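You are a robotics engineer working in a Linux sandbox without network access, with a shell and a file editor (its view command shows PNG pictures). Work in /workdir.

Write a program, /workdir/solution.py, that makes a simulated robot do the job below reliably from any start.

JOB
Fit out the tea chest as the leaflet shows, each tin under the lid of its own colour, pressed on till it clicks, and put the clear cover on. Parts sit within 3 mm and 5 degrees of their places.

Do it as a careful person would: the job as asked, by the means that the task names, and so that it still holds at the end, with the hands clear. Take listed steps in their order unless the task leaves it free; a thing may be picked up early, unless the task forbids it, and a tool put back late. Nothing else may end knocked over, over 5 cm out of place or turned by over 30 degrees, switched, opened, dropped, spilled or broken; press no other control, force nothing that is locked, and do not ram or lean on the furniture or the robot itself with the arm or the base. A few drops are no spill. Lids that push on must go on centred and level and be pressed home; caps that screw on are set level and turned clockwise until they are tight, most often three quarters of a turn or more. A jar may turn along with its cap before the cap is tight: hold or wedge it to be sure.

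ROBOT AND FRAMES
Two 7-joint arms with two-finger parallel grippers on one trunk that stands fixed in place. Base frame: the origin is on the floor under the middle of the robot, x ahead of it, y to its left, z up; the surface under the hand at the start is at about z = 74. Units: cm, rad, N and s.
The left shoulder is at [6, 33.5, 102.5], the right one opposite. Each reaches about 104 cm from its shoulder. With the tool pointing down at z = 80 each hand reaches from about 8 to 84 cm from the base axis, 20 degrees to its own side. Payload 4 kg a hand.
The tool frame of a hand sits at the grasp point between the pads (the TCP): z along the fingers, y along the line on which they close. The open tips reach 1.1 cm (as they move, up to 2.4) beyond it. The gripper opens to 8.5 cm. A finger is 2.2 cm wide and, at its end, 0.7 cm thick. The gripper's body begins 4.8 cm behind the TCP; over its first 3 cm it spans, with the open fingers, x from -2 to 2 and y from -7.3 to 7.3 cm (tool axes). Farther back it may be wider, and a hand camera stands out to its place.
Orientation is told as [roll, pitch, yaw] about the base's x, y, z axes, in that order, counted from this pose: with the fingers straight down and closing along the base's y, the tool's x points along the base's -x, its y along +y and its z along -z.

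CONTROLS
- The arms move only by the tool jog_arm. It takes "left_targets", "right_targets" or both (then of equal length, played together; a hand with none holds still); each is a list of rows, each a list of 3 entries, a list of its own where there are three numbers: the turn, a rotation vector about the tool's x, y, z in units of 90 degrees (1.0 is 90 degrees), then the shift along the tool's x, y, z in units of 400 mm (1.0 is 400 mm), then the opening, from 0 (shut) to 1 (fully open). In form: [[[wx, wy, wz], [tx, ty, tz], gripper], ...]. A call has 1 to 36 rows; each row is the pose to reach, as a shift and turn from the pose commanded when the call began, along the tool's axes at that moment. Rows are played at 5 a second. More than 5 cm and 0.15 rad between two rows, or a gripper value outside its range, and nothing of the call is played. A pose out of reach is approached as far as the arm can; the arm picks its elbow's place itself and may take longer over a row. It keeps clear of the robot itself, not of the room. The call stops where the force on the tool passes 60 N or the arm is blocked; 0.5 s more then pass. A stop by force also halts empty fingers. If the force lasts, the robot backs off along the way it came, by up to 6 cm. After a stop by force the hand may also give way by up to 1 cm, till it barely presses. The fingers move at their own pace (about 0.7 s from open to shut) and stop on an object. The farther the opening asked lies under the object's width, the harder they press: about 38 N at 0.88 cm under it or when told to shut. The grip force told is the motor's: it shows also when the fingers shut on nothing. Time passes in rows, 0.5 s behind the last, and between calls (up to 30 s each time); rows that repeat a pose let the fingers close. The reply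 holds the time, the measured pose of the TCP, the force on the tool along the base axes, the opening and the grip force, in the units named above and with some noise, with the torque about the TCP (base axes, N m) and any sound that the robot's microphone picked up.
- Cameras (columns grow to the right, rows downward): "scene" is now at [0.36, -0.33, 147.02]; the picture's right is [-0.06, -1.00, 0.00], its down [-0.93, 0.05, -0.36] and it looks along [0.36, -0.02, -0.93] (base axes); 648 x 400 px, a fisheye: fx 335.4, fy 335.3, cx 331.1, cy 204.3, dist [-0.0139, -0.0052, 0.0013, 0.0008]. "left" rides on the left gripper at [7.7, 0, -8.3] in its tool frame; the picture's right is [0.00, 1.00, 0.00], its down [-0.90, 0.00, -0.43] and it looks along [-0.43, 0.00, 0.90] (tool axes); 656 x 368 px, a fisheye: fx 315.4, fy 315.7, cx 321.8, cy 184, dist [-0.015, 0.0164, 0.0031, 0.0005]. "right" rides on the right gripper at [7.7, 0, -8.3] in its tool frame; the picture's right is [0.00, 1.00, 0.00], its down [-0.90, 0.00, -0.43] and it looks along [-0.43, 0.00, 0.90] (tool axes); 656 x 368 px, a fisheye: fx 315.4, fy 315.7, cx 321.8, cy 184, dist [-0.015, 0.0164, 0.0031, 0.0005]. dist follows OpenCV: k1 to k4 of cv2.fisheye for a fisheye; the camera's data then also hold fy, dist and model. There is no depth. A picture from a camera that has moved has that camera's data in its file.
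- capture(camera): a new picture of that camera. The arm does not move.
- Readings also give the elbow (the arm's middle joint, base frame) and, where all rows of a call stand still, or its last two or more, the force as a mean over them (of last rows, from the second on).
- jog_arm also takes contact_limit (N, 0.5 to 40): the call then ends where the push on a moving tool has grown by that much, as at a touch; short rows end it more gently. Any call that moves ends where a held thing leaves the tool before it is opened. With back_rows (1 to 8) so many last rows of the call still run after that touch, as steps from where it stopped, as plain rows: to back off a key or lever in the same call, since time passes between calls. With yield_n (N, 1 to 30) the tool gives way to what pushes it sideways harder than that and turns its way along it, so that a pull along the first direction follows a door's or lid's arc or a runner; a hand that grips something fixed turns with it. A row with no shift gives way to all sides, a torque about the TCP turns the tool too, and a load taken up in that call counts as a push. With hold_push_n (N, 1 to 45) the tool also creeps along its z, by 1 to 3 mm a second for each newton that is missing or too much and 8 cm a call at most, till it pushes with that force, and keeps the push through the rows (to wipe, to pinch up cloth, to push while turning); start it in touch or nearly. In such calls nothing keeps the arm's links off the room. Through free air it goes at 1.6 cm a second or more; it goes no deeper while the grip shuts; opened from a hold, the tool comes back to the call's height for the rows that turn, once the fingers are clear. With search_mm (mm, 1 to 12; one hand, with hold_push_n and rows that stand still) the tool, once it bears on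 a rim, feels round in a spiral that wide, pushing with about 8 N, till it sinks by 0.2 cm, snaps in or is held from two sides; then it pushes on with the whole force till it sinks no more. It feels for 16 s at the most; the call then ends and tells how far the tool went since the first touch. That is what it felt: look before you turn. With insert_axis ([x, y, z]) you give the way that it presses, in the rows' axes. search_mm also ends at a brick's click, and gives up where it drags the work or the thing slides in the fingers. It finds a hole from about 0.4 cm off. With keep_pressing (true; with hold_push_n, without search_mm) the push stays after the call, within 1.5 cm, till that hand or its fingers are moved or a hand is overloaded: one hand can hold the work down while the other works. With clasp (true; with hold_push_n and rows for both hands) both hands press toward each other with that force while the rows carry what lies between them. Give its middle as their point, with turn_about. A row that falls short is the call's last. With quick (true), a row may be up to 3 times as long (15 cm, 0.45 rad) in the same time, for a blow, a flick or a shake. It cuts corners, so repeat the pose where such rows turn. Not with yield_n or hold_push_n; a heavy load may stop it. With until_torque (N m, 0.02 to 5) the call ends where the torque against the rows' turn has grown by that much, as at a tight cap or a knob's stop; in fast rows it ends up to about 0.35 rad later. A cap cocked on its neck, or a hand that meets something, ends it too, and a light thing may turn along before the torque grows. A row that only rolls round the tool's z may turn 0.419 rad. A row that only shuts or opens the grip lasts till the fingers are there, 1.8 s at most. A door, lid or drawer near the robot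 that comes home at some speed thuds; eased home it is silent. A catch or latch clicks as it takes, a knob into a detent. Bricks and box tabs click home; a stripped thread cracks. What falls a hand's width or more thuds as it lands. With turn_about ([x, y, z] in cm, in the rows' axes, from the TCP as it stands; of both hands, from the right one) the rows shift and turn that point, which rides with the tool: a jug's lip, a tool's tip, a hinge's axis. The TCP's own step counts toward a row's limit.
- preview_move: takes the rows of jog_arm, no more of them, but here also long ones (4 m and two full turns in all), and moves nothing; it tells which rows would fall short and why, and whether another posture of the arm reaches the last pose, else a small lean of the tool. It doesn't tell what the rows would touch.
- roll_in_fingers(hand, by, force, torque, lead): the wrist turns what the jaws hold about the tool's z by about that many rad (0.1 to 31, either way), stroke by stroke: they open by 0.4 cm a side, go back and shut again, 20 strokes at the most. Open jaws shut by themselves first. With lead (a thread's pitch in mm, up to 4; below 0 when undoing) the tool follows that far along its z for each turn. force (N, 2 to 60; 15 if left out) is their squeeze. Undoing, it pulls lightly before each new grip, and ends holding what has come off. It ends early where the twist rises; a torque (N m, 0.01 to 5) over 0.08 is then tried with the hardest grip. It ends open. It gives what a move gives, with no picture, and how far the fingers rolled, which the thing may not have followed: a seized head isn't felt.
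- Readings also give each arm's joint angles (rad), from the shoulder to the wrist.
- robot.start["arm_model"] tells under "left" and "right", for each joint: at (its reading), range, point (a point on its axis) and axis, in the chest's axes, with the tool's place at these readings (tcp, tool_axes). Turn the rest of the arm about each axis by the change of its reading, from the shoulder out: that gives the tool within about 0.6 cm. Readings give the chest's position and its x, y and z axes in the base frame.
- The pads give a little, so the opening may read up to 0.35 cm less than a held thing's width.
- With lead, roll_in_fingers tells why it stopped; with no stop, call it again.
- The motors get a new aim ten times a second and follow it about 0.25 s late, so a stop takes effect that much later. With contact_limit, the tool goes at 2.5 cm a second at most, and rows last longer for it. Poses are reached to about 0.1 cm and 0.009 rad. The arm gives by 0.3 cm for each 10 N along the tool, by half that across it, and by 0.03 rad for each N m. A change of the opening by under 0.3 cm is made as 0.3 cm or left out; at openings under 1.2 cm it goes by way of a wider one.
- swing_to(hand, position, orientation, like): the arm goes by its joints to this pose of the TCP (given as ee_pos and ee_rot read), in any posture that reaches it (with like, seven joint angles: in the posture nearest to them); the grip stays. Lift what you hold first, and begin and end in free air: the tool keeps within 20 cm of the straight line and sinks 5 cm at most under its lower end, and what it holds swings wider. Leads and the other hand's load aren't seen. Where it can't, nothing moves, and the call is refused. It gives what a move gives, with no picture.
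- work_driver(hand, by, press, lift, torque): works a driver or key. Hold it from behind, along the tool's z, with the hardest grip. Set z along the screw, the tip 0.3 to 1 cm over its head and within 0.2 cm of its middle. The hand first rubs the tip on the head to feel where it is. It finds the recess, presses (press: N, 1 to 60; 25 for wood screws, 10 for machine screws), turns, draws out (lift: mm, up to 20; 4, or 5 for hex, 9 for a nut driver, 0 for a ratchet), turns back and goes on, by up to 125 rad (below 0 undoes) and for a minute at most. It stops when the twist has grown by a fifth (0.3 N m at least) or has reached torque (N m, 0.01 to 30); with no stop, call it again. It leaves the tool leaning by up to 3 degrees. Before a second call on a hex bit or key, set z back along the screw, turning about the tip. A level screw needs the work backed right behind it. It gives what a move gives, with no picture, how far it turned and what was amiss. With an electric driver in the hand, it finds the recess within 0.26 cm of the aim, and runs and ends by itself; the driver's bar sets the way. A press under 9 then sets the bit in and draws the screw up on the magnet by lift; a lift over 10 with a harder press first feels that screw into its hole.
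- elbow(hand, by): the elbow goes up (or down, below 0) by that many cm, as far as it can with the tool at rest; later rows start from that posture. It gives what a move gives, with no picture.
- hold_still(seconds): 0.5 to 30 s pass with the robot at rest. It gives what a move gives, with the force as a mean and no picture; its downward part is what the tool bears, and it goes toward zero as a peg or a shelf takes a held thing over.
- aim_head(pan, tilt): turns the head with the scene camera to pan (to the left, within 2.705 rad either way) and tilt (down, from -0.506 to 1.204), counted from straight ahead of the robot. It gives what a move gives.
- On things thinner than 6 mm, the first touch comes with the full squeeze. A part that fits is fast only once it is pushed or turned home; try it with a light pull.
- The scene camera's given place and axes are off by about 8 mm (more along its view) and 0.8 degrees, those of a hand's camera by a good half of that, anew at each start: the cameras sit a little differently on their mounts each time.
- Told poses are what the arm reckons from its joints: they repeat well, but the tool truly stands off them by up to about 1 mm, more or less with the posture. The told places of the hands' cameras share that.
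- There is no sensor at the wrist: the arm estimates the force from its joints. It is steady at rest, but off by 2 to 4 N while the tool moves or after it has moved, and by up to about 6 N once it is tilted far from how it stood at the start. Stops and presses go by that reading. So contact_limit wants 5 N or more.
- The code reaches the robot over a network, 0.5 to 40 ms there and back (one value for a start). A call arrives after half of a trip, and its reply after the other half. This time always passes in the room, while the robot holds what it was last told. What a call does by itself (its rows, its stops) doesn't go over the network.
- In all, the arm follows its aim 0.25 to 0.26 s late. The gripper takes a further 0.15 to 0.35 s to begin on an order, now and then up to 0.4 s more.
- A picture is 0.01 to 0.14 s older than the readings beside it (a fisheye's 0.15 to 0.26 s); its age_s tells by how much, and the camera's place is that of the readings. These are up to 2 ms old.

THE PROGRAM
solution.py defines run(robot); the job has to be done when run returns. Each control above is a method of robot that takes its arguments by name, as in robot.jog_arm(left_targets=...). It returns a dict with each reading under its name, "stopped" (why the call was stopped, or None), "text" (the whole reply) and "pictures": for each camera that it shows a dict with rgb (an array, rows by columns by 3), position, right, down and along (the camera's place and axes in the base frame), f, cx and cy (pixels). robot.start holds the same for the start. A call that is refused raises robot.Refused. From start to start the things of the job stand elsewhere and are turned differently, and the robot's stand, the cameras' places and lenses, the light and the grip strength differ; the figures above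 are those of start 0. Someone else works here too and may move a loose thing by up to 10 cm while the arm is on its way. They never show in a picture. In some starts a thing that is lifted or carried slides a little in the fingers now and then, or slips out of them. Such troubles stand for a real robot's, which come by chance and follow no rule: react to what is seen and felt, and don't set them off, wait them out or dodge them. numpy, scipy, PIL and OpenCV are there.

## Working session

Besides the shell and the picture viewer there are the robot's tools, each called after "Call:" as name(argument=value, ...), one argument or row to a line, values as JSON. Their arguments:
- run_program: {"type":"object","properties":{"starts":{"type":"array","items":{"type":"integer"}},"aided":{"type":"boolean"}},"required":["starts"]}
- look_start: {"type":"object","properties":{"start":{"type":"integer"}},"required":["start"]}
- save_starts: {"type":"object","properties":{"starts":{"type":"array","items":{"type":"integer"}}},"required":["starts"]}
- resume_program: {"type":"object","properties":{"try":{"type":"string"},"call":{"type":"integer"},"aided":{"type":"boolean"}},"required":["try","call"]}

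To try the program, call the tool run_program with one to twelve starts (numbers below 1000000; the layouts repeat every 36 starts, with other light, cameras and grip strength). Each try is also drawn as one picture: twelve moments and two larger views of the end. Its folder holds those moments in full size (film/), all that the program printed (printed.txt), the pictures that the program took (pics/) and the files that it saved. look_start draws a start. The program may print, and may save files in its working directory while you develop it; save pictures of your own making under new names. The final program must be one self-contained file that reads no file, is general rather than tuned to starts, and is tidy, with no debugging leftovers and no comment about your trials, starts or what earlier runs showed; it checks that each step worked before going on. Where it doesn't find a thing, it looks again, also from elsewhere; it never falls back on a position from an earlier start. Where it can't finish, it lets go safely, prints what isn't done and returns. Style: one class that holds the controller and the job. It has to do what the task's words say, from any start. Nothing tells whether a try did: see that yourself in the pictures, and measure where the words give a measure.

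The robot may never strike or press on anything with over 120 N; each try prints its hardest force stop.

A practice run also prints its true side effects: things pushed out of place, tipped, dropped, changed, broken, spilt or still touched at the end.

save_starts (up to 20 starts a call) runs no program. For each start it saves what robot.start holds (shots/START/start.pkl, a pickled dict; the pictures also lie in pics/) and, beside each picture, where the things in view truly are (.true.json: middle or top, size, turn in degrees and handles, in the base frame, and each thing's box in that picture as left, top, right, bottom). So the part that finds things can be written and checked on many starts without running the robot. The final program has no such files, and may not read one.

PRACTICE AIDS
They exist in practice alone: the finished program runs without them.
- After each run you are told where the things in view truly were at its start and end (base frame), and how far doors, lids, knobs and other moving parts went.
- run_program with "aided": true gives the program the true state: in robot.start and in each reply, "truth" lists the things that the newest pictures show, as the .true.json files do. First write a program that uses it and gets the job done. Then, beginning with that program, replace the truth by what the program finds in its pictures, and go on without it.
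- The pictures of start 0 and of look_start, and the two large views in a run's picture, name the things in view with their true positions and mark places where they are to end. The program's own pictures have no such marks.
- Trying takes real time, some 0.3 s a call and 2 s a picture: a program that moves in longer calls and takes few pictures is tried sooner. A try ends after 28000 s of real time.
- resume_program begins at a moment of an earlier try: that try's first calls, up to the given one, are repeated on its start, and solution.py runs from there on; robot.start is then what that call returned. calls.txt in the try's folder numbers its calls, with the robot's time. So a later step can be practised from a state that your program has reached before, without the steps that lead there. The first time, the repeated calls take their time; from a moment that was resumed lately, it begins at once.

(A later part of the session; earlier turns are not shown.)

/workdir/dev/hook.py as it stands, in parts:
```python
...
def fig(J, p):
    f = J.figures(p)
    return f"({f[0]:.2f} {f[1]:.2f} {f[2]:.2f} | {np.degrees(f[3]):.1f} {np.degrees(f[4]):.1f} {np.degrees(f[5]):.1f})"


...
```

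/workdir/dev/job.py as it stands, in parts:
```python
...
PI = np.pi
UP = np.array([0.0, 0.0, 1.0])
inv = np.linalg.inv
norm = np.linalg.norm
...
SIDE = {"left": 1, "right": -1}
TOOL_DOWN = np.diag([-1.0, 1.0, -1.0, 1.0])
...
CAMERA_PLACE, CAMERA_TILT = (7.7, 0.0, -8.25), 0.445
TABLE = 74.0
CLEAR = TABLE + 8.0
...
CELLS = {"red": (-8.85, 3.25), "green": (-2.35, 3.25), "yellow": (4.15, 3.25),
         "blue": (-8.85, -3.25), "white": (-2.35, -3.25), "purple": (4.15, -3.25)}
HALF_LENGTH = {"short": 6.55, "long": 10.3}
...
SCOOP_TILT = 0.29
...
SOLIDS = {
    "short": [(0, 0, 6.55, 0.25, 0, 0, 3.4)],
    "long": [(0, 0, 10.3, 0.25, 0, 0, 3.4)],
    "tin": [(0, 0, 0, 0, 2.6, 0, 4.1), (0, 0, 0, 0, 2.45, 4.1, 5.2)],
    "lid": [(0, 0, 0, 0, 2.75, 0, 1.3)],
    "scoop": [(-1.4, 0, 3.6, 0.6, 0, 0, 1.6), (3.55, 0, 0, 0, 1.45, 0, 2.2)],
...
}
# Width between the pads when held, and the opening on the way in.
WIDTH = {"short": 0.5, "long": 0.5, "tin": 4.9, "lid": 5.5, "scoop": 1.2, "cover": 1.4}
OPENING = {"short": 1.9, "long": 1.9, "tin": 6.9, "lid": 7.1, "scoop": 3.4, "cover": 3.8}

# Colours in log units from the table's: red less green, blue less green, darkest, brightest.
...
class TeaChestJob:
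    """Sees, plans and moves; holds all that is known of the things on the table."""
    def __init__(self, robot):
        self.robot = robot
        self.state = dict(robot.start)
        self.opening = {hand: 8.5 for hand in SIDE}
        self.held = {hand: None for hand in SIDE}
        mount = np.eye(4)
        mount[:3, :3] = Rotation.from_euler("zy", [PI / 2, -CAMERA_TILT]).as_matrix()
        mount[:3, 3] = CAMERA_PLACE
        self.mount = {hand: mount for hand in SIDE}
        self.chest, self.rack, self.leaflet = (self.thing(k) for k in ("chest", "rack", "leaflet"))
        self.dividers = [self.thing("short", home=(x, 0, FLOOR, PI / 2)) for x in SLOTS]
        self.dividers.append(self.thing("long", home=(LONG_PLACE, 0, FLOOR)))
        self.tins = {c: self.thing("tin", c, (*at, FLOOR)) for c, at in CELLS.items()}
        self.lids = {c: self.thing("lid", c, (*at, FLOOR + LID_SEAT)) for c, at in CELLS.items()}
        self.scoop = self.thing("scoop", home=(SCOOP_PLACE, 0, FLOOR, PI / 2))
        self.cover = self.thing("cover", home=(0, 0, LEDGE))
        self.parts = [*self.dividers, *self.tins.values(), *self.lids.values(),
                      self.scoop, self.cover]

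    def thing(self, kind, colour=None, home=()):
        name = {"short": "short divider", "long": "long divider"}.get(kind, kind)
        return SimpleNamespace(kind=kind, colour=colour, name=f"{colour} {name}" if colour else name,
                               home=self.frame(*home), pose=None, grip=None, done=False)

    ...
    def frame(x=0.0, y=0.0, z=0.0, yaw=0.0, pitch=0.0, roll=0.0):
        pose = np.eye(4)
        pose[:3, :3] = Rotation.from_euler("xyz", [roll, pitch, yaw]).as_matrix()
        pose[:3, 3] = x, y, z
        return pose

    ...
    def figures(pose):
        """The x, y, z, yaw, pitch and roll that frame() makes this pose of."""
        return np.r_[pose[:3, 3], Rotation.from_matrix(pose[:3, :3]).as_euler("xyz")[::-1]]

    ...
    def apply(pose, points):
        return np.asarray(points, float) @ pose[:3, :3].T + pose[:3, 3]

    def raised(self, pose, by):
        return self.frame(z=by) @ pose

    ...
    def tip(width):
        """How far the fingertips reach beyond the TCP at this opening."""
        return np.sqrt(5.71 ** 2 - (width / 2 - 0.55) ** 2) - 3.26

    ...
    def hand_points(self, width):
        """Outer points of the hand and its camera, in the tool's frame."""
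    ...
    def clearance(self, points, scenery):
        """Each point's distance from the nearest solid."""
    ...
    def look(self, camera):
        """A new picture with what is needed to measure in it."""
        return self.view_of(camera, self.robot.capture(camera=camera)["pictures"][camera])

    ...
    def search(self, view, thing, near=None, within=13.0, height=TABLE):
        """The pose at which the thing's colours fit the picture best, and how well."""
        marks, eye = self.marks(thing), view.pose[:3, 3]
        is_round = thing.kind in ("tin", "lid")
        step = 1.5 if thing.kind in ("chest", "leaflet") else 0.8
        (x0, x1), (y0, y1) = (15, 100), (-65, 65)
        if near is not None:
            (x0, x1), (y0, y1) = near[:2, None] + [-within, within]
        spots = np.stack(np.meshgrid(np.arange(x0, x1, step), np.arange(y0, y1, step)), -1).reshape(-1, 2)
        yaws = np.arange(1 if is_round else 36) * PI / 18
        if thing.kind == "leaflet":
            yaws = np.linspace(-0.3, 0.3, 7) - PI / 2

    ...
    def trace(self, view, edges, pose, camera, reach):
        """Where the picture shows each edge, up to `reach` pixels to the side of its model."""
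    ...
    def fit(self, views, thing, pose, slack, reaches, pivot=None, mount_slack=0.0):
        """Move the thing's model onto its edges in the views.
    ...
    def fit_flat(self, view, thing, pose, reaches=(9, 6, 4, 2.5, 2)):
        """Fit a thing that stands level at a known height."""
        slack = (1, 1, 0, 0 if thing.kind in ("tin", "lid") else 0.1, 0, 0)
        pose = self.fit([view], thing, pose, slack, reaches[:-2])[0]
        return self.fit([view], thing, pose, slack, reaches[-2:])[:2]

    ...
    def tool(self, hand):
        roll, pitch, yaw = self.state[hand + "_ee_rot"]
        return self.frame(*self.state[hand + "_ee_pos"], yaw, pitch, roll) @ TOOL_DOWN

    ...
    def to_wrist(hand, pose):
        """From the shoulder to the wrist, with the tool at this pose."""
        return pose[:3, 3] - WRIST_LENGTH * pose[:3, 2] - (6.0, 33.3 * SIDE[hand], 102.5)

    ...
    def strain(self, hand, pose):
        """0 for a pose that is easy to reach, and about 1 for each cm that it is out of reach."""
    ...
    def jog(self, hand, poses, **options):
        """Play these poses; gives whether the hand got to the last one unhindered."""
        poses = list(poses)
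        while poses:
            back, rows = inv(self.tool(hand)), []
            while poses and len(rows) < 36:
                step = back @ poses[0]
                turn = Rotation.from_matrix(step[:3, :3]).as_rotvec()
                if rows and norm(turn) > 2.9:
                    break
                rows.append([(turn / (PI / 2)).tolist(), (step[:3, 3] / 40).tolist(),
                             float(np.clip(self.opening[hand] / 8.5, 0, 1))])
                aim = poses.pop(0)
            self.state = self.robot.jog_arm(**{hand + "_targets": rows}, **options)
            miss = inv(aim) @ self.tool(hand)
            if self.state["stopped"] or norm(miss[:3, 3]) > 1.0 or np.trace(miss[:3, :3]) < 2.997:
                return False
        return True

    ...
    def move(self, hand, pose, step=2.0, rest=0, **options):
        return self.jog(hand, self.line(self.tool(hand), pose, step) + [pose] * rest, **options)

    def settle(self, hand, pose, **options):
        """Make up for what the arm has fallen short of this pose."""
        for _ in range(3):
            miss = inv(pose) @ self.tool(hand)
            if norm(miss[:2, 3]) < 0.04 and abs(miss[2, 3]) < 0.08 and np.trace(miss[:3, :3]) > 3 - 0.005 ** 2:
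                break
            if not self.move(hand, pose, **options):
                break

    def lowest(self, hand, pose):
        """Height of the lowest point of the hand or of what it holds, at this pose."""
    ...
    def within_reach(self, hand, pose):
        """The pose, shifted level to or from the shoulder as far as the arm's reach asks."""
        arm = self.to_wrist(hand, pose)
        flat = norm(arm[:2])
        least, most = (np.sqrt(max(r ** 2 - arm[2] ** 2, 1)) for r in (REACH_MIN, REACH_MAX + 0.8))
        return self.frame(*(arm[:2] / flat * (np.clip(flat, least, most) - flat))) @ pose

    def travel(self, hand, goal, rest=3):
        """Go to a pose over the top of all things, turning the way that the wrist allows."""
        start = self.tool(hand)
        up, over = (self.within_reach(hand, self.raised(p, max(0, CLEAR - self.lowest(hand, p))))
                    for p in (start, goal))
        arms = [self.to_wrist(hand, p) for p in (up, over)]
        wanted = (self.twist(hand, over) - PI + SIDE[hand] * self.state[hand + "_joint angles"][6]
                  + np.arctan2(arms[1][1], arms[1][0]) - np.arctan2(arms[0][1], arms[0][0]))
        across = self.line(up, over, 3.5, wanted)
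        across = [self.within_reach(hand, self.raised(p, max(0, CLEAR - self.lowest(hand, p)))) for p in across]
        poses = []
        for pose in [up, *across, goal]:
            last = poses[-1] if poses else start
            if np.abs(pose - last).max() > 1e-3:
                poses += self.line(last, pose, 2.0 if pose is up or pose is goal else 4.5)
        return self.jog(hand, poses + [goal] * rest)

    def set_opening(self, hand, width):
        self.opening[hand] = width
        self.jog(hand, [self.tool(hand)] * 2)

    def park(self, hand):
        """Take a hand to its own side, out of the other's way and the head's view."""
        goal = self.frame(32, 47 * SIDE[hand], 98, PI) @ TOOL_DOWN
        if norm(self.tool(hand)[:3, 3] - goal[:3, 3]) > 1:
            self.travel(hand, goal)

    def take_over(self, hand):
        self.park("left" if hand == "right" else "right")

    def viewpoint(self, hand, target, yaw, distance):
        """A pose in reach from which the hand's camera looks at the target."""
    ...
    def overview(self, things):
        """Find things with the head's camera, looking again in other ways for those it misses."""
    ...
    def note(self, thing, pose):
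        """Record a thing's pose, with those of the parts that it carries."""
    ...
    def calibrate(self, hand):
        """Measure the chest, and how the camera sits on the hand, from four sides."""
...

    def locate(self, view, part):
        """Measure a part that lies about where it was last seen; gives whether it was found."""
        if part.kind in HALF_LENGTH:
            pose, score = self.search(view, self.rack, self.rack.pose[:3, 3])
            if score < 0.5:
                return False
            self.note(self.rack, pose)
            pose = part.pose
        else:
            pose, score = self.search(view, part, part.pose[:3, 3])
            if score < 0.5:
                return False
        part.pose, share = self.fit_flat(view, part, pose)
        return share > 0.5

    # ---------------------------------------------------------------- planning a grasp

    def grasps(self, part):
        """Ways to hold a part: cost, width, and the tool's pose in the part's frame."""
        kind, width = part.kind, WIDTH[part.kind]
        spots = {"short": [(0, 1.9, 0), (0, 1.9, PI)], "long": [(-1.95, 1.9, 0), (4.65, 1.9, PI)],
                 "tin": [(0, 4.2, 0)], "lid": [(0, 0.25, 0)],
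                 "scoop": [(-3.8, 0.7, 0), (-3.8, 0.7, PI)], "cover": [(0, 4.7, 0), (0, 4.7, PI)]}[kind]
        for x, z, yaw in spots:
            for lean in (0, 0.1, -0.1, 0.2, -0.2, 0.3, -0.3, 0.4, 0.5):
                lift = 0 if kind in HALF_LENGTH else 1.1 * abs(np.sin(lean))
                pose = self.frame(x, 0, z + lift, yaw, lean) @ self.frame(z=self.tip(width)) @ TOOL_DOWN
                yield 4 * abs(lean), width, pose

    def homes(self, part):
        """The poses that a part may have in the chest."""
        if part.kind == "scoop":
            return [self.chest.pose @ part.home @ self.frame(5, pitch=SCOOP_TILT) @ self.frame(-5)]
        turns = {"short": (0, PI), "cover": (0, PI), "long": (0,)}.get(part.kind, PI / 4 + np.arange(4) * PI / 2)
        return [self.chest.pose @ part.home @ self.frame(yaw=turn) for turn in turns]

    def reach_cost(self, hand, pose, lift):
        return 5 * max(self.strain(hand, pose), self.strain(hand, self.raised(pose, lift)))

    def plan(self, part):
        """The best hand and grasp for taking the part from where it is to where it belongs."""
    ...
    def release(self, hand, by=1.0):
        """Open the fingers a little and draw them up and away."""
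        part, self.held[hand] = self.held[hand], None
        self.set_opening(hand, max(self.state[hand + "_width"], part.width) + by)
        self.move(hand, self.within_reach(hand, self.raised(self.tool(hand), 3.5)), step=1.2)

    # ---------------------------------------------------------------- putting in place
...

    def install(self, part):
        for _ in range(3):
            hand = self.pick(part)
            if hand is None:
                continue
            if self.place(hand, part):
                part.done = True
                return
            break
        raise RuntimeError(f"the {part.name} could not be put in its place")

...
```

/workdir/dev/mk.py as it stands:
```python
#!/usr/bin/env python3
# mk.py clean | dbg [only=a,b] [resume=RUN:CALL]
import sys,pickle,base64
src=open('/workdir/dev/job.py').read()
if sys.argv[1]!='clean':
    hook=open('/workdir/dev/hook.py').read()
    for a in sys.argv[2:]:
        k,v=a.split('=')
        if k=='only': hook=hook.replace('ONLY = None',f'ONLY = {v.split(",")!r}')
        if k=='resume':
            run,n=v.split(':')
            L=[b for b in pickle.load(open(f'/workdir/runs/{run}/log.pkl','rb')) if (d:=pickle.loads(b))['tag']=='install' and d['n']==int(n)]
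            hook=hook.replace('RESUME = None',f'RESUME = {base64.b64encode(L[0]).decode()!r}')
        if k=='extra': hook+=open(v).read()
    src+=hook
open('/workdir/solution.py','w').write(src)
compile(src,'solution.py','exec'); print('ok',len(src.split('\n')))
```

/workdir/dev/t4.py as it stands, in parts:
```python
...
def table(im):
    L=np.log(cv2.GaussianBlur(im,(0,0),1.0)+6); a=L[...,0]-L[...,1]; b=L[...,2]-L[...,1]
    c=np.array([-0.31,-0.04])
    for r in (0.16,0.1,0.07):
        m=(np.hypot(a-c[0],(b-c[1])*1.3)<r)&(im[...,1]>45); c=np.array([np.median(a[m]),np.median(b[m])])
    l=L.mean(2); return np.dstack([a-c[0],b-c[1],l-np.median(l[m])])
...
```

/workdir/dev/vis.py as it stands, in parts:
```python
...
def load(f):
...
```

```bash
cd /workdir && cp dev/job.py dev/job_v1.py && python3 - <<'E'
s=open('dev/job.py').read()
a=s.index("    def locate(self, view, part):")
s=s[:a]+'''    def locate(self, view, part):
        """Measure a part that lies about where it was last seen; gives whether it was found."""
        if part.kind in HALF_LENGTH:
            pose, score = self.search(view, self.rack, self.rack.pose[:3, 3])
            if score > 0.5:
                self.note(self.rack, pose)
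            pose = part.pose
        else:
            pose, score = self.search(view, part, part.pose[:3, 3])
        if score < 0.5:
            return False
        pose, share = self.fit_flat(view, part, pose)
        if share > 0.5:
            part.pose = pose
        return share > 0.5

    def find(self, hand, part):
        """Look for a part from higher up, and then on the whole table."""
        thing = self.rack if part.kind in HALF_LENGTH else part
        yaw = self.figures(self.tool(hand) @ TOOL_DOWN)[3]
        self.travel(hand, self.viewpoint(hand, thing.pose[:3, 3], yaw, 30))
        pose, score = self.search(self.look(hand), thing, thing.pose[:3, 3], 16)
        if score > 0.6:
            self.note(thing, pose)
        elif self.overview([thing]):
            raise RuntimeError(f"the {part.name} is not to be found")

    # ---------------------------------------------------------------- planning a grasp

    def grasps(self, part):
        """Ways to hold a part: the tool's pose in the part's frame, and the width between the pads.

        A grasp that is not `direct` only serves to set the part down at a handier place.
        """
        kind = part.kind
        spots = {"short": [(0, 1.9, 0), (0, 1.9, PI)], "long": [(-1.95, 1.9, 0), (4.65, 1.9, PI)],
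                 "tin": [(0, 4.2, 0)], "lid": [(0, 0.25, 0)],
                 "scoop": [(-3.8, 0.7, 0), (-3.8, 0.7, PI)],
                 "cover": [(0, 4.7, turn) for turn in (0, PI, PI / 2, -PI / 2)]}[kind]
        for x, z, yaw in spots:
            by_ends = abs(np.sin(yaw)) > 0.5
            width = 6.0 if by_ends else WIDTH[kind]
            for lean in (0, 0.1, -0.1, 0.2, -0.2, 0.3, -0.3, 0.4, -0.4, 0.5, -0.5, 0.6, 0.7):
                lift = 0 if kind in HALF_LENGTH else 1.1 * abs(np.sin(lean))
                pose = self.frame(x, 0, z + lift, yaw, lean) @ self.frame(z=self.tip(width)) @ TOOL_DOWN
                direct = abs(lean) < 0.55 and (kind != "scoop" or -0.55 < lean * np.cos(yaw) < 0.15)
                yield SimpleNamespace(pose=pose, width=width, direct=direct,
                                      cost=4 * abs(lean) + 1.5 * by_ends + 4 * (not direct))

    def homes(self, part):
        """The poses that a part may have in the chest, in the chest's frame."""
        if part.kind == "scoop":
            return [part.home @ self.frame(5, pitch=SCOOP_TILT) @ self.frame(-5)]
        turns = {"short": (0, PI), "cover": (0, PI), "long": (0,)}.get(part.kind, PI / 4 + np.arange(4) * PI / 2)
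        return [part.home @ self.frame(yaw=turn) for turn in turns]

    def reach_cost(self, hand, pose, lift):
        return 5 * max(self.strain(hand, pose), self.strain(hand, self.raised(pose, lift)))

    def plan(self, part):
        """The best hand and grasp for taking the part from where it is to where it belongs."""
        turns = np.arange(24) * PI / 12 if part.kind in ROUND else [0]
        tilts = {"short": 0.03, "long": 0.03, "scoop": 0.1}.get(part.kind, 0) * np.arange(-3, 4)
        tilts = np.unique(tilts)
        scenery = self.scenery(part)
        options = []
        for grasp in self.grasps(part):
            opening = grasp.width + GAP[part.kind]
            points = np.r_[self.hand_points(opening), self.hand_points(grasp.width)]
            tips = self.apply(grasp.pose, self.tip(grasp.width) * UP)
            picks = [part.pose @ self.frame(*tips + abs(tilt) * UP, turn, 0, tilt) @ self.frame(*-tips) @ grasp.pose
                     for turn in turns for tilt in tilts]
            room = self.clearance(np.array([self.apply(p, points) for p in picks]), scenery).min(1)
            extras = 6 * np.maximum(0, 1.2 - room) + 30 * np.abs(np.tile(tilts, len(turns)))
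            for hand in SIDE:
                places = [self.chest.pose @ home @ grasp.pose for home in self.homes(part)]
                twists = np.array([self.twist(hand, p) for p in places])
                costs = [self.reach_cost(hand, p, 5) * grasp.direct for p in places] + 0.15 * np.abs(twists - PI)
                now = self.twist(hand, self.tool(hand))
                for pick, extra in zip(picks, extras):
                    twist = self.twist(hand, pick)
                    total = (grasp.cost + extra + self.reach_cost(hand, pick, 4) + 0.1 * abs(twist - now)
                             + 0.01 * norm(self.to_wrist(hand, pick)) + min(costs + 0.15 * np.abs(twists - twist)))
                    options.append(SimpleNamespace(cost=total, hand=hand, pick=pick, grasp=grasp, opening=opening))
        return min(options, key=lambda option: option.cost)

    # ---------------------------------------------------------------- picking up

    def holds(self, hand):
        """Whether the fingers still have their part; one that is gone is taken to lie below them."""
        part = self.held[hand]
        if part and abs(self.state[hand + "_width"] - part.grasp.width + 0.03) > 0.38:
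            x, y = (self.tool(hand) @ part.grip)[:2, 3]
            part.pose, self.held[hand] = self.frame(x, y, TABLE), None
        return self.held[hand] is not None

    def lookout(self, hand, pick, height=6.5):
        """A pose a little over this one from which the camera sees a thing there from the side."""
        away = self.frame(yaw=self.figures(pick @ TOOL_DOWN)[3])[:3, 0]
        offset = (pick[:3, :3] @ CAMERA_PLACE) @ away
        return self.within_reach(hand, self.frame(*away * min(0, -7 - offset)) @ self.raised(pick, height))

    def approach(self, part):
        """Bring a hand over the part and measure it and its neighbours; gives the plan to take it."""
        plan = self.plan(part)
        for attempt in range(6):
            hand, expected = plan.hand, part.pose
            self.take_over(hand)
            self.opening[hand] = 8.5
            self.travel(hand, self.lookout(hand, plan.pick, 6.5 + 1.5 * attempt))
            view = self.look(hand)
            found = self.locate(view, part)
            if not found:
                self.find(hand, part)
            for other in self.parts:
                if (other.kind in ROUND and other is not part and not other.done
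                        and norm((other.pose - part.pose)[:3, 3]) < 20):
                    self.locate(view, other)
            plan = self.plan(part)
            if found and plan.hand == hand and norm((part.pose - expected)[:3, 3]) < 3.5:
                return plan
        raise RuntimeError(f"the {part.name} could not be measured")

    def grab(self, hand, part, pick, grasp, opening):
        """Come down on a part with the fingers this far open and shut them; gives whether it is held."""
        self.opening[hand] = opening
        top = part.pose[2, 3] + max(solid[6] for solid in SOLIDS[part.kind])
        above = self.raised(pick, top + 1.2 - self.lowest(hand, pick))
        if abs(self.twist(hand, above) - self.twist(hand, self.tool(hand))) > 0.5:
            self.travel(hand, above)
        else:
            self.move(hand, above, rest=2)
        self.move(hand, pick, step=0.5, contact_limit=10)
        if norm((self.tool(hand) - pick)[:3, 3]) < 0.35:
            self.set_opening(hand, max(0, grasp.width - 1.0))
            part.grip = inv(grasp.pose)
            part.grip[[0, 2], 3] = (inv(self.tool(hand)) @ part.pose)[[0, 2], 3]
            if abs(self.state[hand + "_width"] - grasp.width) < 0.4:
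                part.grasp, part.origin, part.pose, self.held[hand] = grasp, part.pose, None, part
                return True
            self.set_opening(hand, max(opening, self.state[hand + "_width"] + 0.6))
        self.move(hand, above)
        return False

    def pick(self, part):
        """Take the part and lift it; gives the hand, or None."""
        plan = self.approach(part)
        hand = plan.hand
        if self.grab(hand, part, plan.pick, plan.grasp, plan.opening):
            self.move(hand, self.within_reach(hand, self.raised(self.tool(hand), 2.0)), step=0.7)
        return hand if self.holds(hand) else None

    def release(self, hand, pose):
        """Let go of the part at this pose, and draw the fingers up and away."""
        part, self.held[hand] = self.held[hand], None
        part.pose = pose
        self.set_opening(hand, part.grasp.width + (0.4 if part.kind == "scoop" else 1.0))
        start = self.tool(hand)
        up = self.within_reach(hand, self.raised(start, 3.5))
        self.jog(hand, self.line(start, up, 1.2) + self.line(up, self.lookout(hand, start), 2.0))

    def free_place(self, hand, part):
        """A pose on the bare table where the hand can set the part down and take it up with ease."""
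        spots = np.array([(x, y, TABLE) for x in range(36, 66, 3) for y in range(-36, 37, 3)])
        size = max(np.hypot(abs(x) + a, b) + r for x, _, a, b, r, _, _ in SOLIDS[part.kind])
        room = self.clearance(spots + 0.3 * UP, self.scenery(part)) - size
        spot = spots[np.argmin(np.maximum(0, 8 - room) + 0.05 * norm(spots - (52, 20 * SIDE[hand], TABLE), axis=1))]
        now = self.twist(hand, self.tool(hand))
        return min((self.frame(*spot, yaw) for yaw in np.arange(24) * PI / 12),
                   key=lambda p: self.reach_cost(hand, p @ inv(part.grip), 5)
                   + 0.15 * abs(self.twist(hand, p @ inv(part.grip)) - now))

    def put_down(self, hand):
        """Set the held part down outside the chest: a divider in its rack, any other on the table."""
        part = self.held[hand]
        pose = part.origin if part.kind in HALF_LENGTH else self.free_place(hand, part)
        goal = pose @ inv(part.grip)
        self.travel(hand, self.raised(goal, 2.5))
        if self.holds(hand):
            self.move(hand, self.raised(goal, -0.3), step=0.4, contact_limit=8)
        if self.holds(hand):
            self.release(hand, pose)

    # ---------------------------------------------------------------- putting in place

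    def measure_grip(self, view, part):
        """Find how the part sits in the fingers, where it may have slid; gives whether it was seen."""
        pivot = inv(part.grip) @ self.frame(z=self.tip(part.grasp.width) - 0.5)
        spin = 0 if part.kind in ROUND else 0.01
        best, most = view.tool @ part.grip, 0.5
        for sunk in (0, 0.5, 1.0):
            pose, share, _ = self.fit([view], part, self.raised(view.tool @ part.grip, -sunk),
                                      (0.2, 0.1, 0.15, spin, 0.015, 0.003), (10, 6, 4, 3), pivot)
            if share > most:
                best, most = pose, share + 0.1
        part.grip = inv(view.tool) @ best
        return most > 0.5

    def measure_chest(self, view):
        """Measure the chest anew, also if it was moved; gives whether it was seen."""
        pose, share = self.fit_flat(view, self.chest, self.chest.pose, (6, 4, 3, 2))
        if share < 0.65:
            pose = self.search(view, self.chest, self.chest.pose[:3, 3])[0]
            pose, share = self.fit_flat(view, self.chest, pose, (12, 9, 6, 4, 3, 2))
        if share > 0.55:
            self.note(self.chest, pose)
        return share > 0.55

    def line_up(self, hand, part):
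        """Hold the part over its place and measure both; gives the pose to bring it to, or None."""
        def effort(home):
            pose = self.chest.pose @ home @ inv(part.grip)
            twist = self.twist(hand, pose)
            return self.reach_cost(hand, pose, 5) + 0.15 * (abs(twist - now) + abs(twist - PI))

        now = self.twist(hand, self.tool(hand))
        home = min(self.homes(part), key=effort)
        for attempt in range(4):
            expected = self.chest.pose @ home
            hover = self.raised(expected @ inv(part.grip), DEPTH[part.kind] + 2.5 + 1.5 * attempt)
            if part.kind == "lid":
                hover = self.raised(hover, 1.0) @ self.frame(x=-3.0)
            self.travel(hand, self.within_reach(hand, hover))
            if not self.holds(hand):
                break
            view = self.look(hand)
            seen = self.measure_grip(view, part)
            part.pose = view.tool @ part.grip
            chest_seen = self.measure_chest(view)
            target = self.chest.pose @ home
            if part.kind == "lid" and chest_seen:
                tin = self.tins[part.colour]
                pose, share = self.fit_flat(view, tin, tin.pose)
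                tin.pose, seen = (pose, seen) if share > 0.5 else (tin.pose, False)
                target[:2, 3] = tin.pose[:2, 3]
            part.pose = None
            if chest_seen and (seen or attempt > 1) and norm((target - expected)[:3, 3]) < 2:
                return target
            if attempt and not chest_seen:
                self.overview([self.chest])
        return None

    def lower(self, hand, part, target, depth):
        """Bring the held part straight down to the target; gives by how much it stays above it."""
        goal = target @ inv(part.grip)
        self.move(hand, self.raised(goal, depth + 0.5), step=1.2, rest=1)
        self.settle(hand, self.raised(goal, depth + 0.5))
        if part.kind in ("scoop", "cover"):
            stage = self.raised(goal, 0.5 if part.kind == "scoop" else 1.9)
            if self.move(hand, stage, step=0.4, contact_limit=6):
                self.settle(hand, stage, contact_limit=6)
        self.move(hand, self.raised(goal, -0.03 if part.kind == "scoop" else -0.3), step=0.4, contact_limit=8)
        return self.tool(hand)[2, 3] - goal[2, 3]

    def press(self, hand, part, target):
        """Press the held lid on till it clicks, then set the tin back in the middle of its cell."""
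        for force in (20, 30, 42):
            if not self.clicked:
                self.jog(hand, [self.tool(hand)] * 8, hold_push_n=force)
        short = (self.tool(hand) @ part.grip)[2, 3] - target[2, 3]
        self.move(hand, self.raised(self.tool(hand), 2.4), step=0.8, rest=1)
        if not self.clicked and short > 0.15:
            return False
        target[:2, 3] = (self.chest.pose @ part.home)[:2, 3]
        self.lower(hand, part, target, 0)
        return True

    def place(self, hand, part):
        """Carry the part to the chest and put it in; gives whether it went home."""
        for _ in range(4):
            target = self.line_up(hand, part)
            if target is None:
                return False
            self.clicked = False
            short = self.lower(hand, part, target, DEPTH[part.kind])
            if not self.holds(hand):
                return False
            if short < 0.7 and self.press(hand, part, target) if part.kind == "lid" else short < 0.25:
                self.release(hand, self.chest.pose @ part.home if part.kind == "scoop" else target)
                return True
            self.move(hand, self.raised(target @ inv(part.grip), DEPTH[part.kind] + 1), step=0.7)
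        return False

    # ---------------------------------------------------------------- checking

    def offset(self, view, part):
        """Measure a part in the chest; gives how far it is off its place, or None if it is not seen."""
        pose, share = self.fit_flat(view, part, part.pose, (6, 4, 3, 2))
        if share < 0.45:
            return None
        part.pose = pose
        x, y, _, yaw, _, _ = self.figures(inv(self.chest.pose @ part.home) @ pose)
        return max(np.hypot(x, y), 0 if part.kind in ROUND else 3.4 * abs(np.sin(yaw)))

    def adjust(self, hand, part):
        """Take a part that stands in the chest once more and set it right."""
        target = self.chest.pose @ part.home
        if part.kind in ROUND:
            target[:3, :3] = part.pose[:3, :3]
        elif target[:3, 0] @ part.pose[:3, 0] < 0:
            target = target @ self.frame(yaw=PI)
        if self.grab(hand, part, part.pose @ part.grasp.pose, part.grasp, part.grasp.width + 1.0):
            self.move(hand, self.raised(self.tool(hand), 0.5))
            self.lower(hand, part, target, 0)
            self.release(hand, target)

    def check(self, hand, part):
        """See that a part sits in its place, and set it right if not; gives whether it does."""
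        off = None
        for attempt in range(4):
            self.travel(hand, self.lookout(hand, part.pose @ part.grasp.pose, 6.5 + 2 * attempt * (off is None)))
            view = self.look(hand)
            off = self.offset(view, part) if self.measure_chest(view) else None
            if off is not None:
                if off < 0.17 or attempt == 3 or part.kind == "scoop":
                    break
                self.adjust(hand, part)
        return off is not None and off < 0.3

    # ---------------------------------------------------------------- the job

    def install(self, part):
        for _ in range(6):
            hand = self.pick(part)
            if hand and part.grasp.direct and self.place(hand, part):
                part.done = self.check(hand, part)
                if part.done:
                    return
                break
            if hand and self.holds(hand):
                self.put_down(hand)
        raise RuntimeError(f"the {part.name} could not be put in its place")

    def take_stock(self):
        missing = self.overview([self.chest, self.rack, self.leaflet, *self.parts[4:]])
        if missing:
            raise RuntimeError("not found: " + ", ".join(t.name for t in missing))
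        for hand in ("right", "left"):
            self.calibrate(hand)

    def run(self):
        try:
            self.take_stock()
            for part in self.parts:
                if not part.done:
                    self.install(part)
        except (RuntimeError, self.robot.Refused) as trouble:
            print("Stopped:", trouble)
        for hand in SIDE:
            if self.holds(hand):
                self.put_down(hand)
            self.park(hand)
        left = [part.name for part in self.parts if not part.done]
        print("Not done: " + ", ".join(left) if left else "The tea chest is fitted out.")


def run(robot):
    TeaChestJob(robot).run()
'''
s=s.replace('''# Width between the pads when held, and the opening on the way in.
WIDTH = {"short": 0.5, "long": 0.5, "tin": 4.9, "lid": 5.5, "scoop": 1.2, "cover": 1.4}
OPENING = {"short": 1.9, "long": 1.9, "tin": 6.9, "lid": 7.1, "scoop": 3.4, "cover": 3.8}
''','''ROUND = ("tin", "lid")
# Width between the pads when held, the extra opening on the way in, and how deep a part goes in.
WIDTH = {"short": 0.5, "long": 0.5, "tin": 4.9, "lid": 5.5, "scoop": 1.2, "cover": 1.4}
GAP = {"short": 1.4, "long": 1.4, "tin": 2.0, "lid": 1.6, "scoop": 1.8, "cover": 2.0}
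DEPTH = {"short": 3.45, "long": 3.45, "tin": 3.45, "lid": 1.1, "scoop": 3.45, "cover": 3.5}
''')
s=s.replace('''        is_round = thing.kind in ("tin", "lid")
        step =''','''        is_round = thing.kind in ROUND
        step =''').replace('0 if thing.kind in ("tin", "lid") else 0.1','0 if thing.kind in ROUND else 0.1')
s=s.replace('''        self.held = {hand: None for hand in SIDE}
''','''        self.held = {hand: None for hand in SIDE}
        self.clicked = False
''')
s=s.replace('''home=self.frame(*home), pose=None, grip=None, done=False)''','''home=self.frame(*home), pose=None, origin=None, grasp=None, grip=None,
                               done=False)''')
s=s.replace('''            miss = inv(aim) @ self.tool(hand)
''','''            self.clicked |= any(line.startswith("heard") and ("snap" in line or "click" in line)
                                for line in self.state["text"].splitlines())
            miss = inv(aim) @ self.tool(hand)
''')
s=s.replace('''        for _ in range(3):
            miss = inv(pose) @ self.tool(hand)
            if norm(miss[:2, 3]) < 0.04 and abs(miss[2, 3]) < 0.08 and np.trace(miss[:3, :3]) > 3 - 0.005 ** 2:''','''        for _ in range(3):
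            miss = inv(pose) @ self.tool(hand)
            if norm(miss[:2, 3]) < 0.075 and np.trace(miss[:3, :3]) > 3 - 0.011 ** 2:''')
a=s.index("    def travel(self"); b=s.index("    def set_opening(")
s=s[:a]+'''    def travel(self, hand, goal, rest=3):
        """Go to a pose over the top of all things, turning the way that the wrist allows.

        A held part is first drawn back from the leaflet.
        """
        def aloft(pose):
            return self.within_reach(hand, self.raised(pose, max(0, CLEAR - self.lowest(hand, pose))))

        start = self.tool(hand)
        up, over = aloft(start), aloft(goal)
        limit = self.leaflet.pose[0, 3] - 10 if self.held[hand] else np.inf
        back = self.frame(x=min(0, max(limit, over[0, 3]) - up[0, 3])) @ up
        arms = [self.to_wrist(hand, p) for p in (up, over)]
        wanted = (self.twist(hand, over) - PI + SIDE[hand] * self.state[hand + "_joint angles"][6]
                  + np.arctan2(arms[1][1], arms[1][0]) - np.arctan2(arms[0][1], arms[0][0]))
        poses = []
        for pose in [up, back, *map(aloft, self.line(back, over, 3.5, wanted)), goal]:
            last = poses[-1] if poses else start
            if np.abs(pose - last).max() > 1e-3:
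                poses += self.line(last, pose, 2.0 if pose is up or pose is goal else 3.6)
        return self.jog(hand, poses + [goal] * rest)

'''+s[b:]
open('dev/job.py','w').write(s)
h=open('dev/hook.py').read()
h=h.replace('''    def install(self, part):''','''    def offset(self, view, part):
        r = super().offset(view, part)
        print(f"    offset {part.name} {r} {fig(self, inv(self.chest.pose) @ part.pose)}")
        return r

    def holds(self, hand):
        part = self.held[hand]
        r = super().holds(hand)
        if part and not r: print(f"LOST {part.name} call {self.robot.n} at {fig(self, self.tool(hand))}")
        return r

    def measure_grip(self, view, part):
        old = part.grip
        r = super().measure_grip(view, part)
        d = self.figures(inv(old) @ part.grip)
        print(f"    grip {part.name} {r} change {fig(self, inv(old) @ part.grip)}")
        return r

    def install(self, part):''')
open('dev/hook.py','w').write(h)
E
cat > dev/t8.py <<'E'
from off import *
for i in range(12):
    T={}
    for f in glob.glob(f'/workdir/shots/{i}/pics/*.true.json'):
        d=json.load(open(f)); d=d if isinstance(d,list) else d.get('things',d)
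        for t in d: T[t['name']]=t
    J=start(i); P=lambda t,dy=0:J.frame(*t['centre'][:2],74,np.radians(t['yaw']+dy))
    J.chest.pose=P(T['tea chest']); J.leaflet.pose=J.frame(90,0,74,-PI/2)
    out=''
    for part,n,dy in ((J.scoop,'tea scoop',90),(J.cover,'clear chest cover',0),*[(J.tins[c],c+' tea tin',0) for c in CELLS]):
        part.pose=P(T[n],dy); t0=time.time(); p=J.plan(part); f=J.figures(p.pick@TOOL_DOWN)
        if p.cost>2.5: out+=f" | {part.name} {p.hand[0]} {p.cost:.1f} d{int(p.grasp.direct)} w{p.grasp.width} lean {f[4]:.2f} {f[5]:.2f} str {J.strain(p.hand,p.pick):.1f} {time.time()-t0:.1f}s"
        part.pose=None
    print(i,out)
E
cd dev && python3 t8.py
```

```text
0  | cover r 3.0 d1 w6.0 lean 0.10 0.00 str 0.0 0.1s
1  | cover r 4.2 d1 w6.0 lean 0.30 0.00 str 0.0 0.1s
2 
3 
4  | cover r 2.6 d1 w1.4 lean 0.30 0.00 str 0.0 0.1s
5  | scoop r 5.2 d1 w1.2 lean 0.00 0.00 str 0.0 0.2s
6  | scoop l 6.9 d0 w1.2 lean 0.30 0.00 str 0.0 0.2s
7  | yellow tin l 2.8 d1 w4.9 lean -0.40 0.00 str 0.0 0.2s
8  | scoop l 3.3 d1 w1.2 lean 0.00 0.00 str 0.0 0.2s
9  | scoop l 7.0 d0 w1.2 lean 0.30 0.00 str 0.0 0.1s | cover r 3.1 d1 w1.4 lean 0.50 0.00 str 0.0 0.1s
10 
11  | cover r 3.7 d1 w6.0 lean 0.20 0.00 str 0.0 0.1s
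```

```bash
cd /workdir && python3 - <<'E'
s=open('dev/job.py').read()
s=s.replace('''        start = self.tool(hand)
        up = self.within_reach(hand, self.raised(start, 3.5))
        self.jog(hand, self.line(start, up, 1.2) + self.line(up, self.lookout(hand, start), 2.0))
''','''        self.move(hand, self.within_reach(hand, self.raised(self.tool(hand), 3.5)), step=1.2)
''')
open('dev/job.py','w').write(s)
E
python3 dev/mk.py dbg
```

```text
ok 1201
```

Call:
run_program(
  starts=[1,2,3,4,6,9],
  aided=true,
)

```text
start 1: the program ran to its end; ended at 629 s after 372 calls; force stops 0; side effects: none; picture: runs/011_start1/film.png
truly, at the start (base frame, cm): tea chest middle [45.4, -6.9, 76.1], turned 16.0 degrees; short divider middle [71.4, 27.2, 77.5], turned -91.0 degrees; short divider middle [74.4, 27.1, 77.5], turned -91.0 degrees; short divider middle [77.4, 27.1, 77.5], turned -91.0 degrees; long divider middle [80.4, 27.1, 77.5], turned -91.0 degrees; red tea tin middle [62.9, 19.9, 76.6], turned 146.0 degrees; green tea tin middle [36.4, 13.2, 76.6], turned -74.0 degrees; yellow tea tin middle [47.6, 21.4, 76.6], turned 11.0 degrees; blue tea tin middle [46.3, 37.4, 76.6], turned -65.0 degrees; white tea tin middle [60.8, 37.8, 76.6], turned 45.0 degrees; purple tea tin middle [77.3, 5.8, 76.6], turned -143.0 degrees; tea scoop middle [71.7, -5.6, 75.1], turned 114.0 degrees; clear chest cover middle [83.3, -39.6, 77.0], turned -110.0 degrees; red tin lid middle [60.7, -46.4, 74.6], turned 47.0 degrees; green tin lid middle [62.5, -35.9, 74.6], turned -64.0 degrees; yellow tin lid middle [54.8, -26.4, 74.6], turned -87.0 degrees
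truly, at the end (base frame, cm): tea chest middle [45.4, -6.9, 76.1], turned 16.0 degrees; short divider middle [38.5, -3.5, 79.4], turned 107.0 degrees; short divider middle [69.5, 25.2, 75.7], turned -89.0 degrees; short divider middle [77.4, 27.1, 77.5], turned -91.0 degrees; long divider middle [80.4, 27.1, 77.5], turned -91.0 degrees; red tea tin middle [62.9, 19.9, 76.6], turned 146.0 degrees; green tea tin middle [36.4, 13.2, 76.6], turned -74.0 degrees; yellow tea tin middle [47.6, 21.4, 76.6], turned 11.0 degrees; blue tea tin middle [46.3, 37.4, 76.6], turned -65.0 degrees; white tea tin middle [60.8, 37.8, 76.6], turned 45.0 degrees; purple tea tin middle [77.3, 5.8, 76.6], turned -143.0 degrees; tea scoop middle [71.7, -5.6, 75.1], turned 114.0 degrees; clear chest cover middle [83.3, -39.6, 77.0], turned -110.0 degrees; red tin lid middle [60.7, -46.4, 74.6], turned 47.0 degrees; green tin lid middle [62.5, -35.9, 74.6], turned -64.0 degrees; yellow tin lid middle [54.8, -26.4, 74.6], turned -87.0 degrees
LOST short divider call 347 at (74.23 26.79 86.26 | -90.7 -1.1 -180.0)
Stopped: the short divider could not be measured
Not done: short divider, short divider, long divider, red tin, green tin, yellow tin, blue tin, white tin, purple tin, red lid, green lid, yellow lid, blue lid, white lid, purple lid, scoop, cover
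calls 372 cpu 37 robot time 629.4

start 2: the program ran to its end; ended at 406 s after 256 calls; force stops 0; side effects: none; picture: runs/011_start2/film.png
truly, at the start (base frame, cm): tea chest middle [56.7, 1.7, 76.1], turned -91.0 degrees; short divider middle [59.9, 35.3, 77.5], turned -90.0 degrees; short divider middle [62.9, 35.3, 77.5], turned -90.0 degrees; short divider middle [65.9, 35.3, 77.5], turned -90.0 degrees; long divider middle [68.9, 35.3, 77.5], turned -90.0 degrees; red tea tin middle [47.1, 23.7, 76.6], turned 65.0 degrees; green tea tin middle [71.2, 11.4, 76.6], turned 95.0 degrees; yellow tea tin middle [32.3, 32.0, 76.6], turned 28.0 degrees; blue tea tin middle [35.5, 12.5, 76.6], turned -63.0 degrees; white tea tin middle [74.0, 2.0, 76.6], turned 16.0 degrees; purple tea tin middle [41.9, 39.3, 76.6], turned 105.0 degrees; tea scoop middle [61.4, -18.1, 75.1], turned 47.0 degrees; clear chest cover middle [79.6, -40.1, 77.0], turned 153.0 degrees; red tin lid middle [39.7, -33.2, 74.6], turned 17.0 degrees; green tin lid middle [48.5, -41.4, 74.6], turned 162.0 degrees; yellow tin lid middle [49.5, -18.5, 74.6], turned -90.0 degrees
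truly, at the end (base frame, cm): tea chest middle [56.7, 1.7, 76.1], turned -91.0 degrees; short divider middle [56.7, 7.4, 76.4], turned 179.0 degrees; short divider middle [62.7, 39.9, 77.5], turned -90.0 degrees; short divider middle [65.8, 35.1, 77.5], turned -89.0 degrees; long divider middle [68.8, 35.1, 77.5], turned -89.0 degrees; red tea tin middle [47.1, 23.7, 76.6], turned 65.0 degrees; green tea tin middle [71.2, 11.4, 76.6], turned 95.0 degrees; yellow tea tin middle [32.3, 32.0, 76.6], turned 28.0 degrees; blue tea tin middle [35.5, 12.5, 76.6], turned -63.0 degrees; white tea tin middle [74.0, 2.0, 76.6], turned 16.0 degrees; purple tea tin middle [41.9, 39.3, 76.6], turned 105.0 degrees; tea scoop middle [61.4, -18.1, 75.1], turned 47.0 degrees; clear chest cover middle [79.6, -40.1, 77.0], turned 153.0 degrees; red tin lid middle [39.7, -33.2, 74.6], turned 17.0 degrees; green tin lid middle [48.5, -41.4, 74.6], turned 162.0 degrees; yellow tin lid middle [49.5, -18.5, 74.6], turned -90.0 degrees
Stopped: the short divider could not be put in its place
Not done: short divider, short divider, long divider, red tin, green tin, yellow tin, blue tin, white tin, purple tin, red lid, green lid, yellow lid, blue lid, white lid, purple lid, scoop, cover
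calls 256 cpu 20 robot time 406.3

start 3: the program ran to its end; ended at 589 s after 383 calls; force stops 0; side effects: none; picture: runs/011_start3/film.png
truly, at the start (base frame, cm): tea chest middle [58.0, 3.4, 76.1], turned -95.0 degrees; short divider middle [64.0, 31.8, 77.5], turned -90.0 degrees; short divider middle [67.0, 31.8, 77.5], turned -90.0 degrees; short divider middle [70.0, 31.8, 77.5], turned -90.0 degrees; long divider middle [73.0, 31.8, 77.5], turned -90.0 degrees; red tea tin middle [38.0, 7.6, 76.6], turned 20.0 degrees; green tea tin middle [57.3, 25.6, 76.6], turned -174.0 degrees; yellow tea tin middle [28.4, 24.9, 76.6], turned -15.0 degrees; blue tea tin middle [47.0, 52.6, 76.6], turned 179.0 degrees; white tea tin middle [54.1, 38.7, 76.6], turned 176.0 degrees; purple tea tin middle [40.8, 22.4, 76.6], turned -12.0 degrees; tea scoop middle [72.3, -3.2, 75.1], turned -4.0 degrees; clear chest cover middle [74.4, -35.7, 77.0], turned 93.0 degrees; red tin lid middle [58.8, -28.3, 74.6], turned 83.0 degrees; green tin lid middle [49.1, -33.8, 74.6], turned -132.0 degrees; yellow tin lid middle [36.6, -3.6, 74.6], turned -103.0 degrees
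truly, at the end (base frame, cm): tea chest middle [58.0, 3.5, 76.1], turned -95.0 degrees; short divider middle [58.5, 9.2, 76.4], turned 175.0 degrees; short divider middle [58.0, 2.7, 76.4], turned 175.0 degrees; short divider middle [57.4, -3.8, 76.4], turned 175.0 degrees; long divider middle [58.2, 5.5, 76.4], turned -95.0 degrees; red tea tin middle [62.0, 12.2, 77.3], turned 37.0 degrees; green tea tin middle [61.4, 5.7, 77.3], turned 165.0 degrees; yellow tea tin middle [60.9, -0.9, 77.3], turned -24.0 degrees; blue tea tin middle [55.6, 12.7, 77.3], turned 130.0 degrees; white tea tin middle [55.0, 6.2, 77.3], turned 134.0 degrees; purple tea tin middle [54.4, -0.4, 77.3], turned -34.0 degrees; tea scoop middle [57.1, -6.5, 75.8], turned -95.0 degrees; clear chest cover middle [58.0, 3.6, 79.8], turned 85.0 degrees; red tin lid middle [62.0, 12.2, 79.6], turned 78.0 degrees; green tin lid middle [61.4, 5.7, 79.6], turned -94.0 degrees; yellow tin lid middle [60.9, -0.9, 79.6], turned -112.0 degrees
The tea chest is fitted out.
calls 383 cpu 30 robot time 589.4

start 4: the program ran to its end; ended at 423 s after 259 calls; force stops 0; side effects: none; picture: runs/011_start4/film.png
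truly, at the start (base frame, cm): tea chest middle [62.5, -3.0, 76.1], turned -90.0 degrees; short divider middle [71.1, 22.8, 77.5], turned -90.0 degrees; short divider middle [74.1, 22.8, 77.5], turned -90.0 degrees; short divider middle [77.1, 22.7, 77.5], turned -90.0 degrees; long divider middle [80.1, 22.7, 77.5], turned -90.0 degrees; red tea tin middle [63.9, 36.8, 76.6], turned 146.0 degrees; green tea tin middle [61.0, 26.0, 76.6], turned 156.0 degrees; yellow tea tin middle [44.8, 47.5, 76.6], turned -56.0 degrees; blue tea tin middle [53.6, 38.2, 76.6], turned -126.0 degrees; white tea tin middle [40.3, 23.1, 76.6], turned -76.0 degrees; purple tea tin middle [42.1, 5.1, 76.6], turned -145.0 degrees; tea scoop middle [53.4, -26.6, 75.1], turned -10.0 degrees; clear chest cover middle [84.4, -40.9, 77.0], turned -18.0 degrees; red tin lid middle [47.9, -45.5, 74.6], turned -4.0 degrees; green tin lid middle [59.6, -48.5, 74.6], turned -84.0 degrees; yellow tin lid middle [42.6, -3.8, 74.6], turned -107.0 degrees
truly, at the end (base frame, cm): tea chest middle [62.5, -3.0, 76.1], turned -90.0 degrees; short divider middle [62.5, 2.7, 76.4], turned -180.0 degrees; short divider middle [62.4, -3.9, 76.4], turned 180.0 degrees; short divider middle [62.4, -10.4, 76.4], turned 0.0 degrees; long divider middle [78.7, 22.4, 78.6], turned -91.0 degrees; red tea tin middle [63.9, 36.8, 76.6], turned 146.0 degrees; green tea tin middle [61.0, 26.0, 76.6], turned 156.0 degrees; yellow tea tin middle [44.8, 47.5, 76.6], turned -56.0 degrees; blue tea tin middle [53.6, 38.2, 76.6], turned -126.0 degrees; white tea tin middle [40.3, 23.1, 76.6], turned -76.0 degrees; purple tea tin middle [42.1, 5.1, 76.6], turned -145.0 degrees; tea scoop middle [53.4, -26.6, 75.1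], turned -10.0 degrees; clear chest cover middle [84.4, -40.9, 77.0], turned -18.0 degrees; red tin lid middle [47.9, -45.5, 74.6], turned -4.0 degrees; green tin lid middle [59.6, -48.5, 74.6], turned -84.0 degrees; yellow tin lid middle [42.6, -3.8, 74.6], turned -107.0 degrees
Stopped: the long divider could not be put in its place
Not done: long divider, red tin, green tin, yellow tin, blue tin, white tin, purple tin, red lid, green lid, yellow lid, blue lid, white lid, purple lid, scoop, cover
calls 259 cpu 19 robot time 422.9

start 6: the program ran to its end; ended at 664 s after 410 calls; force stops 0; side effects: none; picture: runs/011_start6/film.png
truly, at the start (base frame, cm): tea chest middle [57.4, 2.1, 76.1], turned -86.0 degrees; short divider middle [66.2, 25.3, 77.5], turned -87.0 degrees; short divider middle [69.2, 25.5, 77.5], turned -87.0 degrees; short divider middle [72.2, 25.6, 77.5], turned -87.0 degrees; long divider middle [75.2, 25.8, 77.5], turned -87.0 degrees; red tea tin middle [72.4, -1.0, 76.6], turned 39.0 degrees; green tea tin middle [44.4, 44.4, 76.6], turned -113.0 degrees; yellow tea tin middle [66.8, 43.0, 76.6], turned -179.0 degrees; blue tea tin middle [38.2, 24.7, 76.6], turned 83.0 degrees; white tea tin middle [40.5, 15.5, 76.6], turned -103.0 degrees; purple tea tin middle [57.2, 27.9, 76.6], turned -75.0 degrees; tea scoop middle [83.3, 38.5, 75.1], turned 88.0 degrees; clear chest cover middle [78.9, -35.1, 77.0], turned -40.0 degrees; red tin lid middle [51.5, -46.5, 74.6], turned 28.0 degrees; green tin lid middle [29.8, -26.3, 74.6], turned -57.0 degrees; yellow tin lid middle [46.2, -22.3, 74.6], turned 178.0 degrees
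truly, at the end (base frame, cm): tea chest middle [57.4, 2.1, 76.1], turned -86.0 degrees; short divider middle [57.0, 7.7, 76.4], turned -176.0 degrees; short divider middle [57.4, 1.3, 76.4], turned -176.0 degrees; short divider middle [57.8, -5.2, 76.4], turned -176.0 degrees; long divider middle [57.3, 4.0, 76.4], turned -86.0 degrees; red tea tin middle [60.1, 11.2, 77.3], turned 56.0 degrees; green tea tin middle [60.5, 4.7, 77.3], turned -163.0 degrees; yellow tea tin middle [60.9, -1.9, 77.3], turned 139.0 degrees; blue tea tin middle [53.6, 10.6, 77.3], turned 72.0 degrees; white tea tin middle [54.0, 4.3, 77.3], turned -108.0 degrees; purple tea tin middle [54.5, -2.2, 77.3], turned -107.0 degrees; tea scoop middle [57.8, -8.1, 75.8], turned -86.0 degrees; clear chest cover middle [57.4, 2.2, 79.8], turned 94.0 degrees; red tin lid middle [60.1, 11.2, 79.6], turned 77.0 degrees; green tin lid middle [60.5, 4.7, 79.6], turned -9.0 degrees; yellow tin lid middle [60.9, -1.9, 79.6], turned -174.0 degrees
The tea chest is fitted out.
calls 410 cpu 31 robot time 663.9

start 9: the program ran to its end; ended at 594 s after 371 calls; force stops 0; side effects: none; picture: runs/011_start9/film.png
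truly, at the start (base frame, cm): tea chest middle [61.9, 0.4, 76.1], turned -92.0 degrees; short divider middle [71.0, 32.0, 77.5], turned -90.0 degrees; short divider middle [74.0, 32.0, 77.5], turned -90.0 degrees; short divider middle [77.0, 32.0, 77.5], turned -90.0 degrees; long divider middle [80.0, 32.0, 77.5], turned -90.0 degrees; red tea tin middle [57.0, 23.0, 76.6], turned -93.0 degrees; green tea tin middle [47.5, -2.5, 76.6], turned 180.0 degrees; yellow tea tin middle [71.7, 50.9, 76.6], turned -171.0 degrees; blue tea tin middle [59.4, 46.1, 76.6], turned -66.0 degrees; white tea tin middle [47.1, 12.0, 76.6], turned -56.0 degrees; purple tea tin middle [41.7, 29.4, 76.6], turned 16.0 degrees; tea scoop middle [77.0, 8.9, 75.1], turned 74.0 degrees; clear chest cover middle [86.4, -36.3, 77.0], turned -137.0 degrees; red tin lid middle [53.1, -42.0, 74.6], turned -136.0 degrees; green tin lid middle [75.9, -13.3, 74.6], turned 40.0 degrees; yellow tin lid middle [65.5, -41.1, 74.6], turned -163.0 degrees
truly, at the end (base frame, cm): tea chest middle [61.9, 0.4, 76.1], turned -92.0 degrees; short divider middle [62.1, 6.0, 76.4], turned 178.0 degrees; short divider middle [61.9, -0.5, 76.4], turned 178.0 degrees; short divider middle [61.6, -7.0, 76.4], turned 178.0 degrees; long divider middle [62.0, 2.3, 76.4], turned -92.0 degrees; red tea tin middle [65.4, 9.1, 77.3], turned -105.0 degrees; green tea tin middle [65.2, 2.6, 77.3], turned 168.0 degrees; yellow tea tin middle [64.9, -3.9, 77.3], turned 148.0 degrees; blue tea tin middle [58.9, 9.3, 77.3], turned -104.0 degrees; white tea tin middle [58.6, 2.8, 77.3], turned -64.0 degrees; purple tea tin middle [58.6, -3.6, 77.3], turned -17.0 degrees; tea scoop middle [61.0, -9.8, 75.8], turned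 -92.0 degrees; clear chest cover middle [86.4, -36.3, 77.0], turned -137.0 degrees; red tin lid middle [65.4, 9.1, 79.6], turned -95.0 degrees; green tin lid middle [65.2, 2.6, 79.6], turned 55.0 degrees; yellow tin lid middle [64.9, -3.9, 79.6], turned -127.0 degrees
Stopped: the scoop could not be put in its place
Not done: scoop, cover
calls 371 cpu 35 robot time 594.1
```

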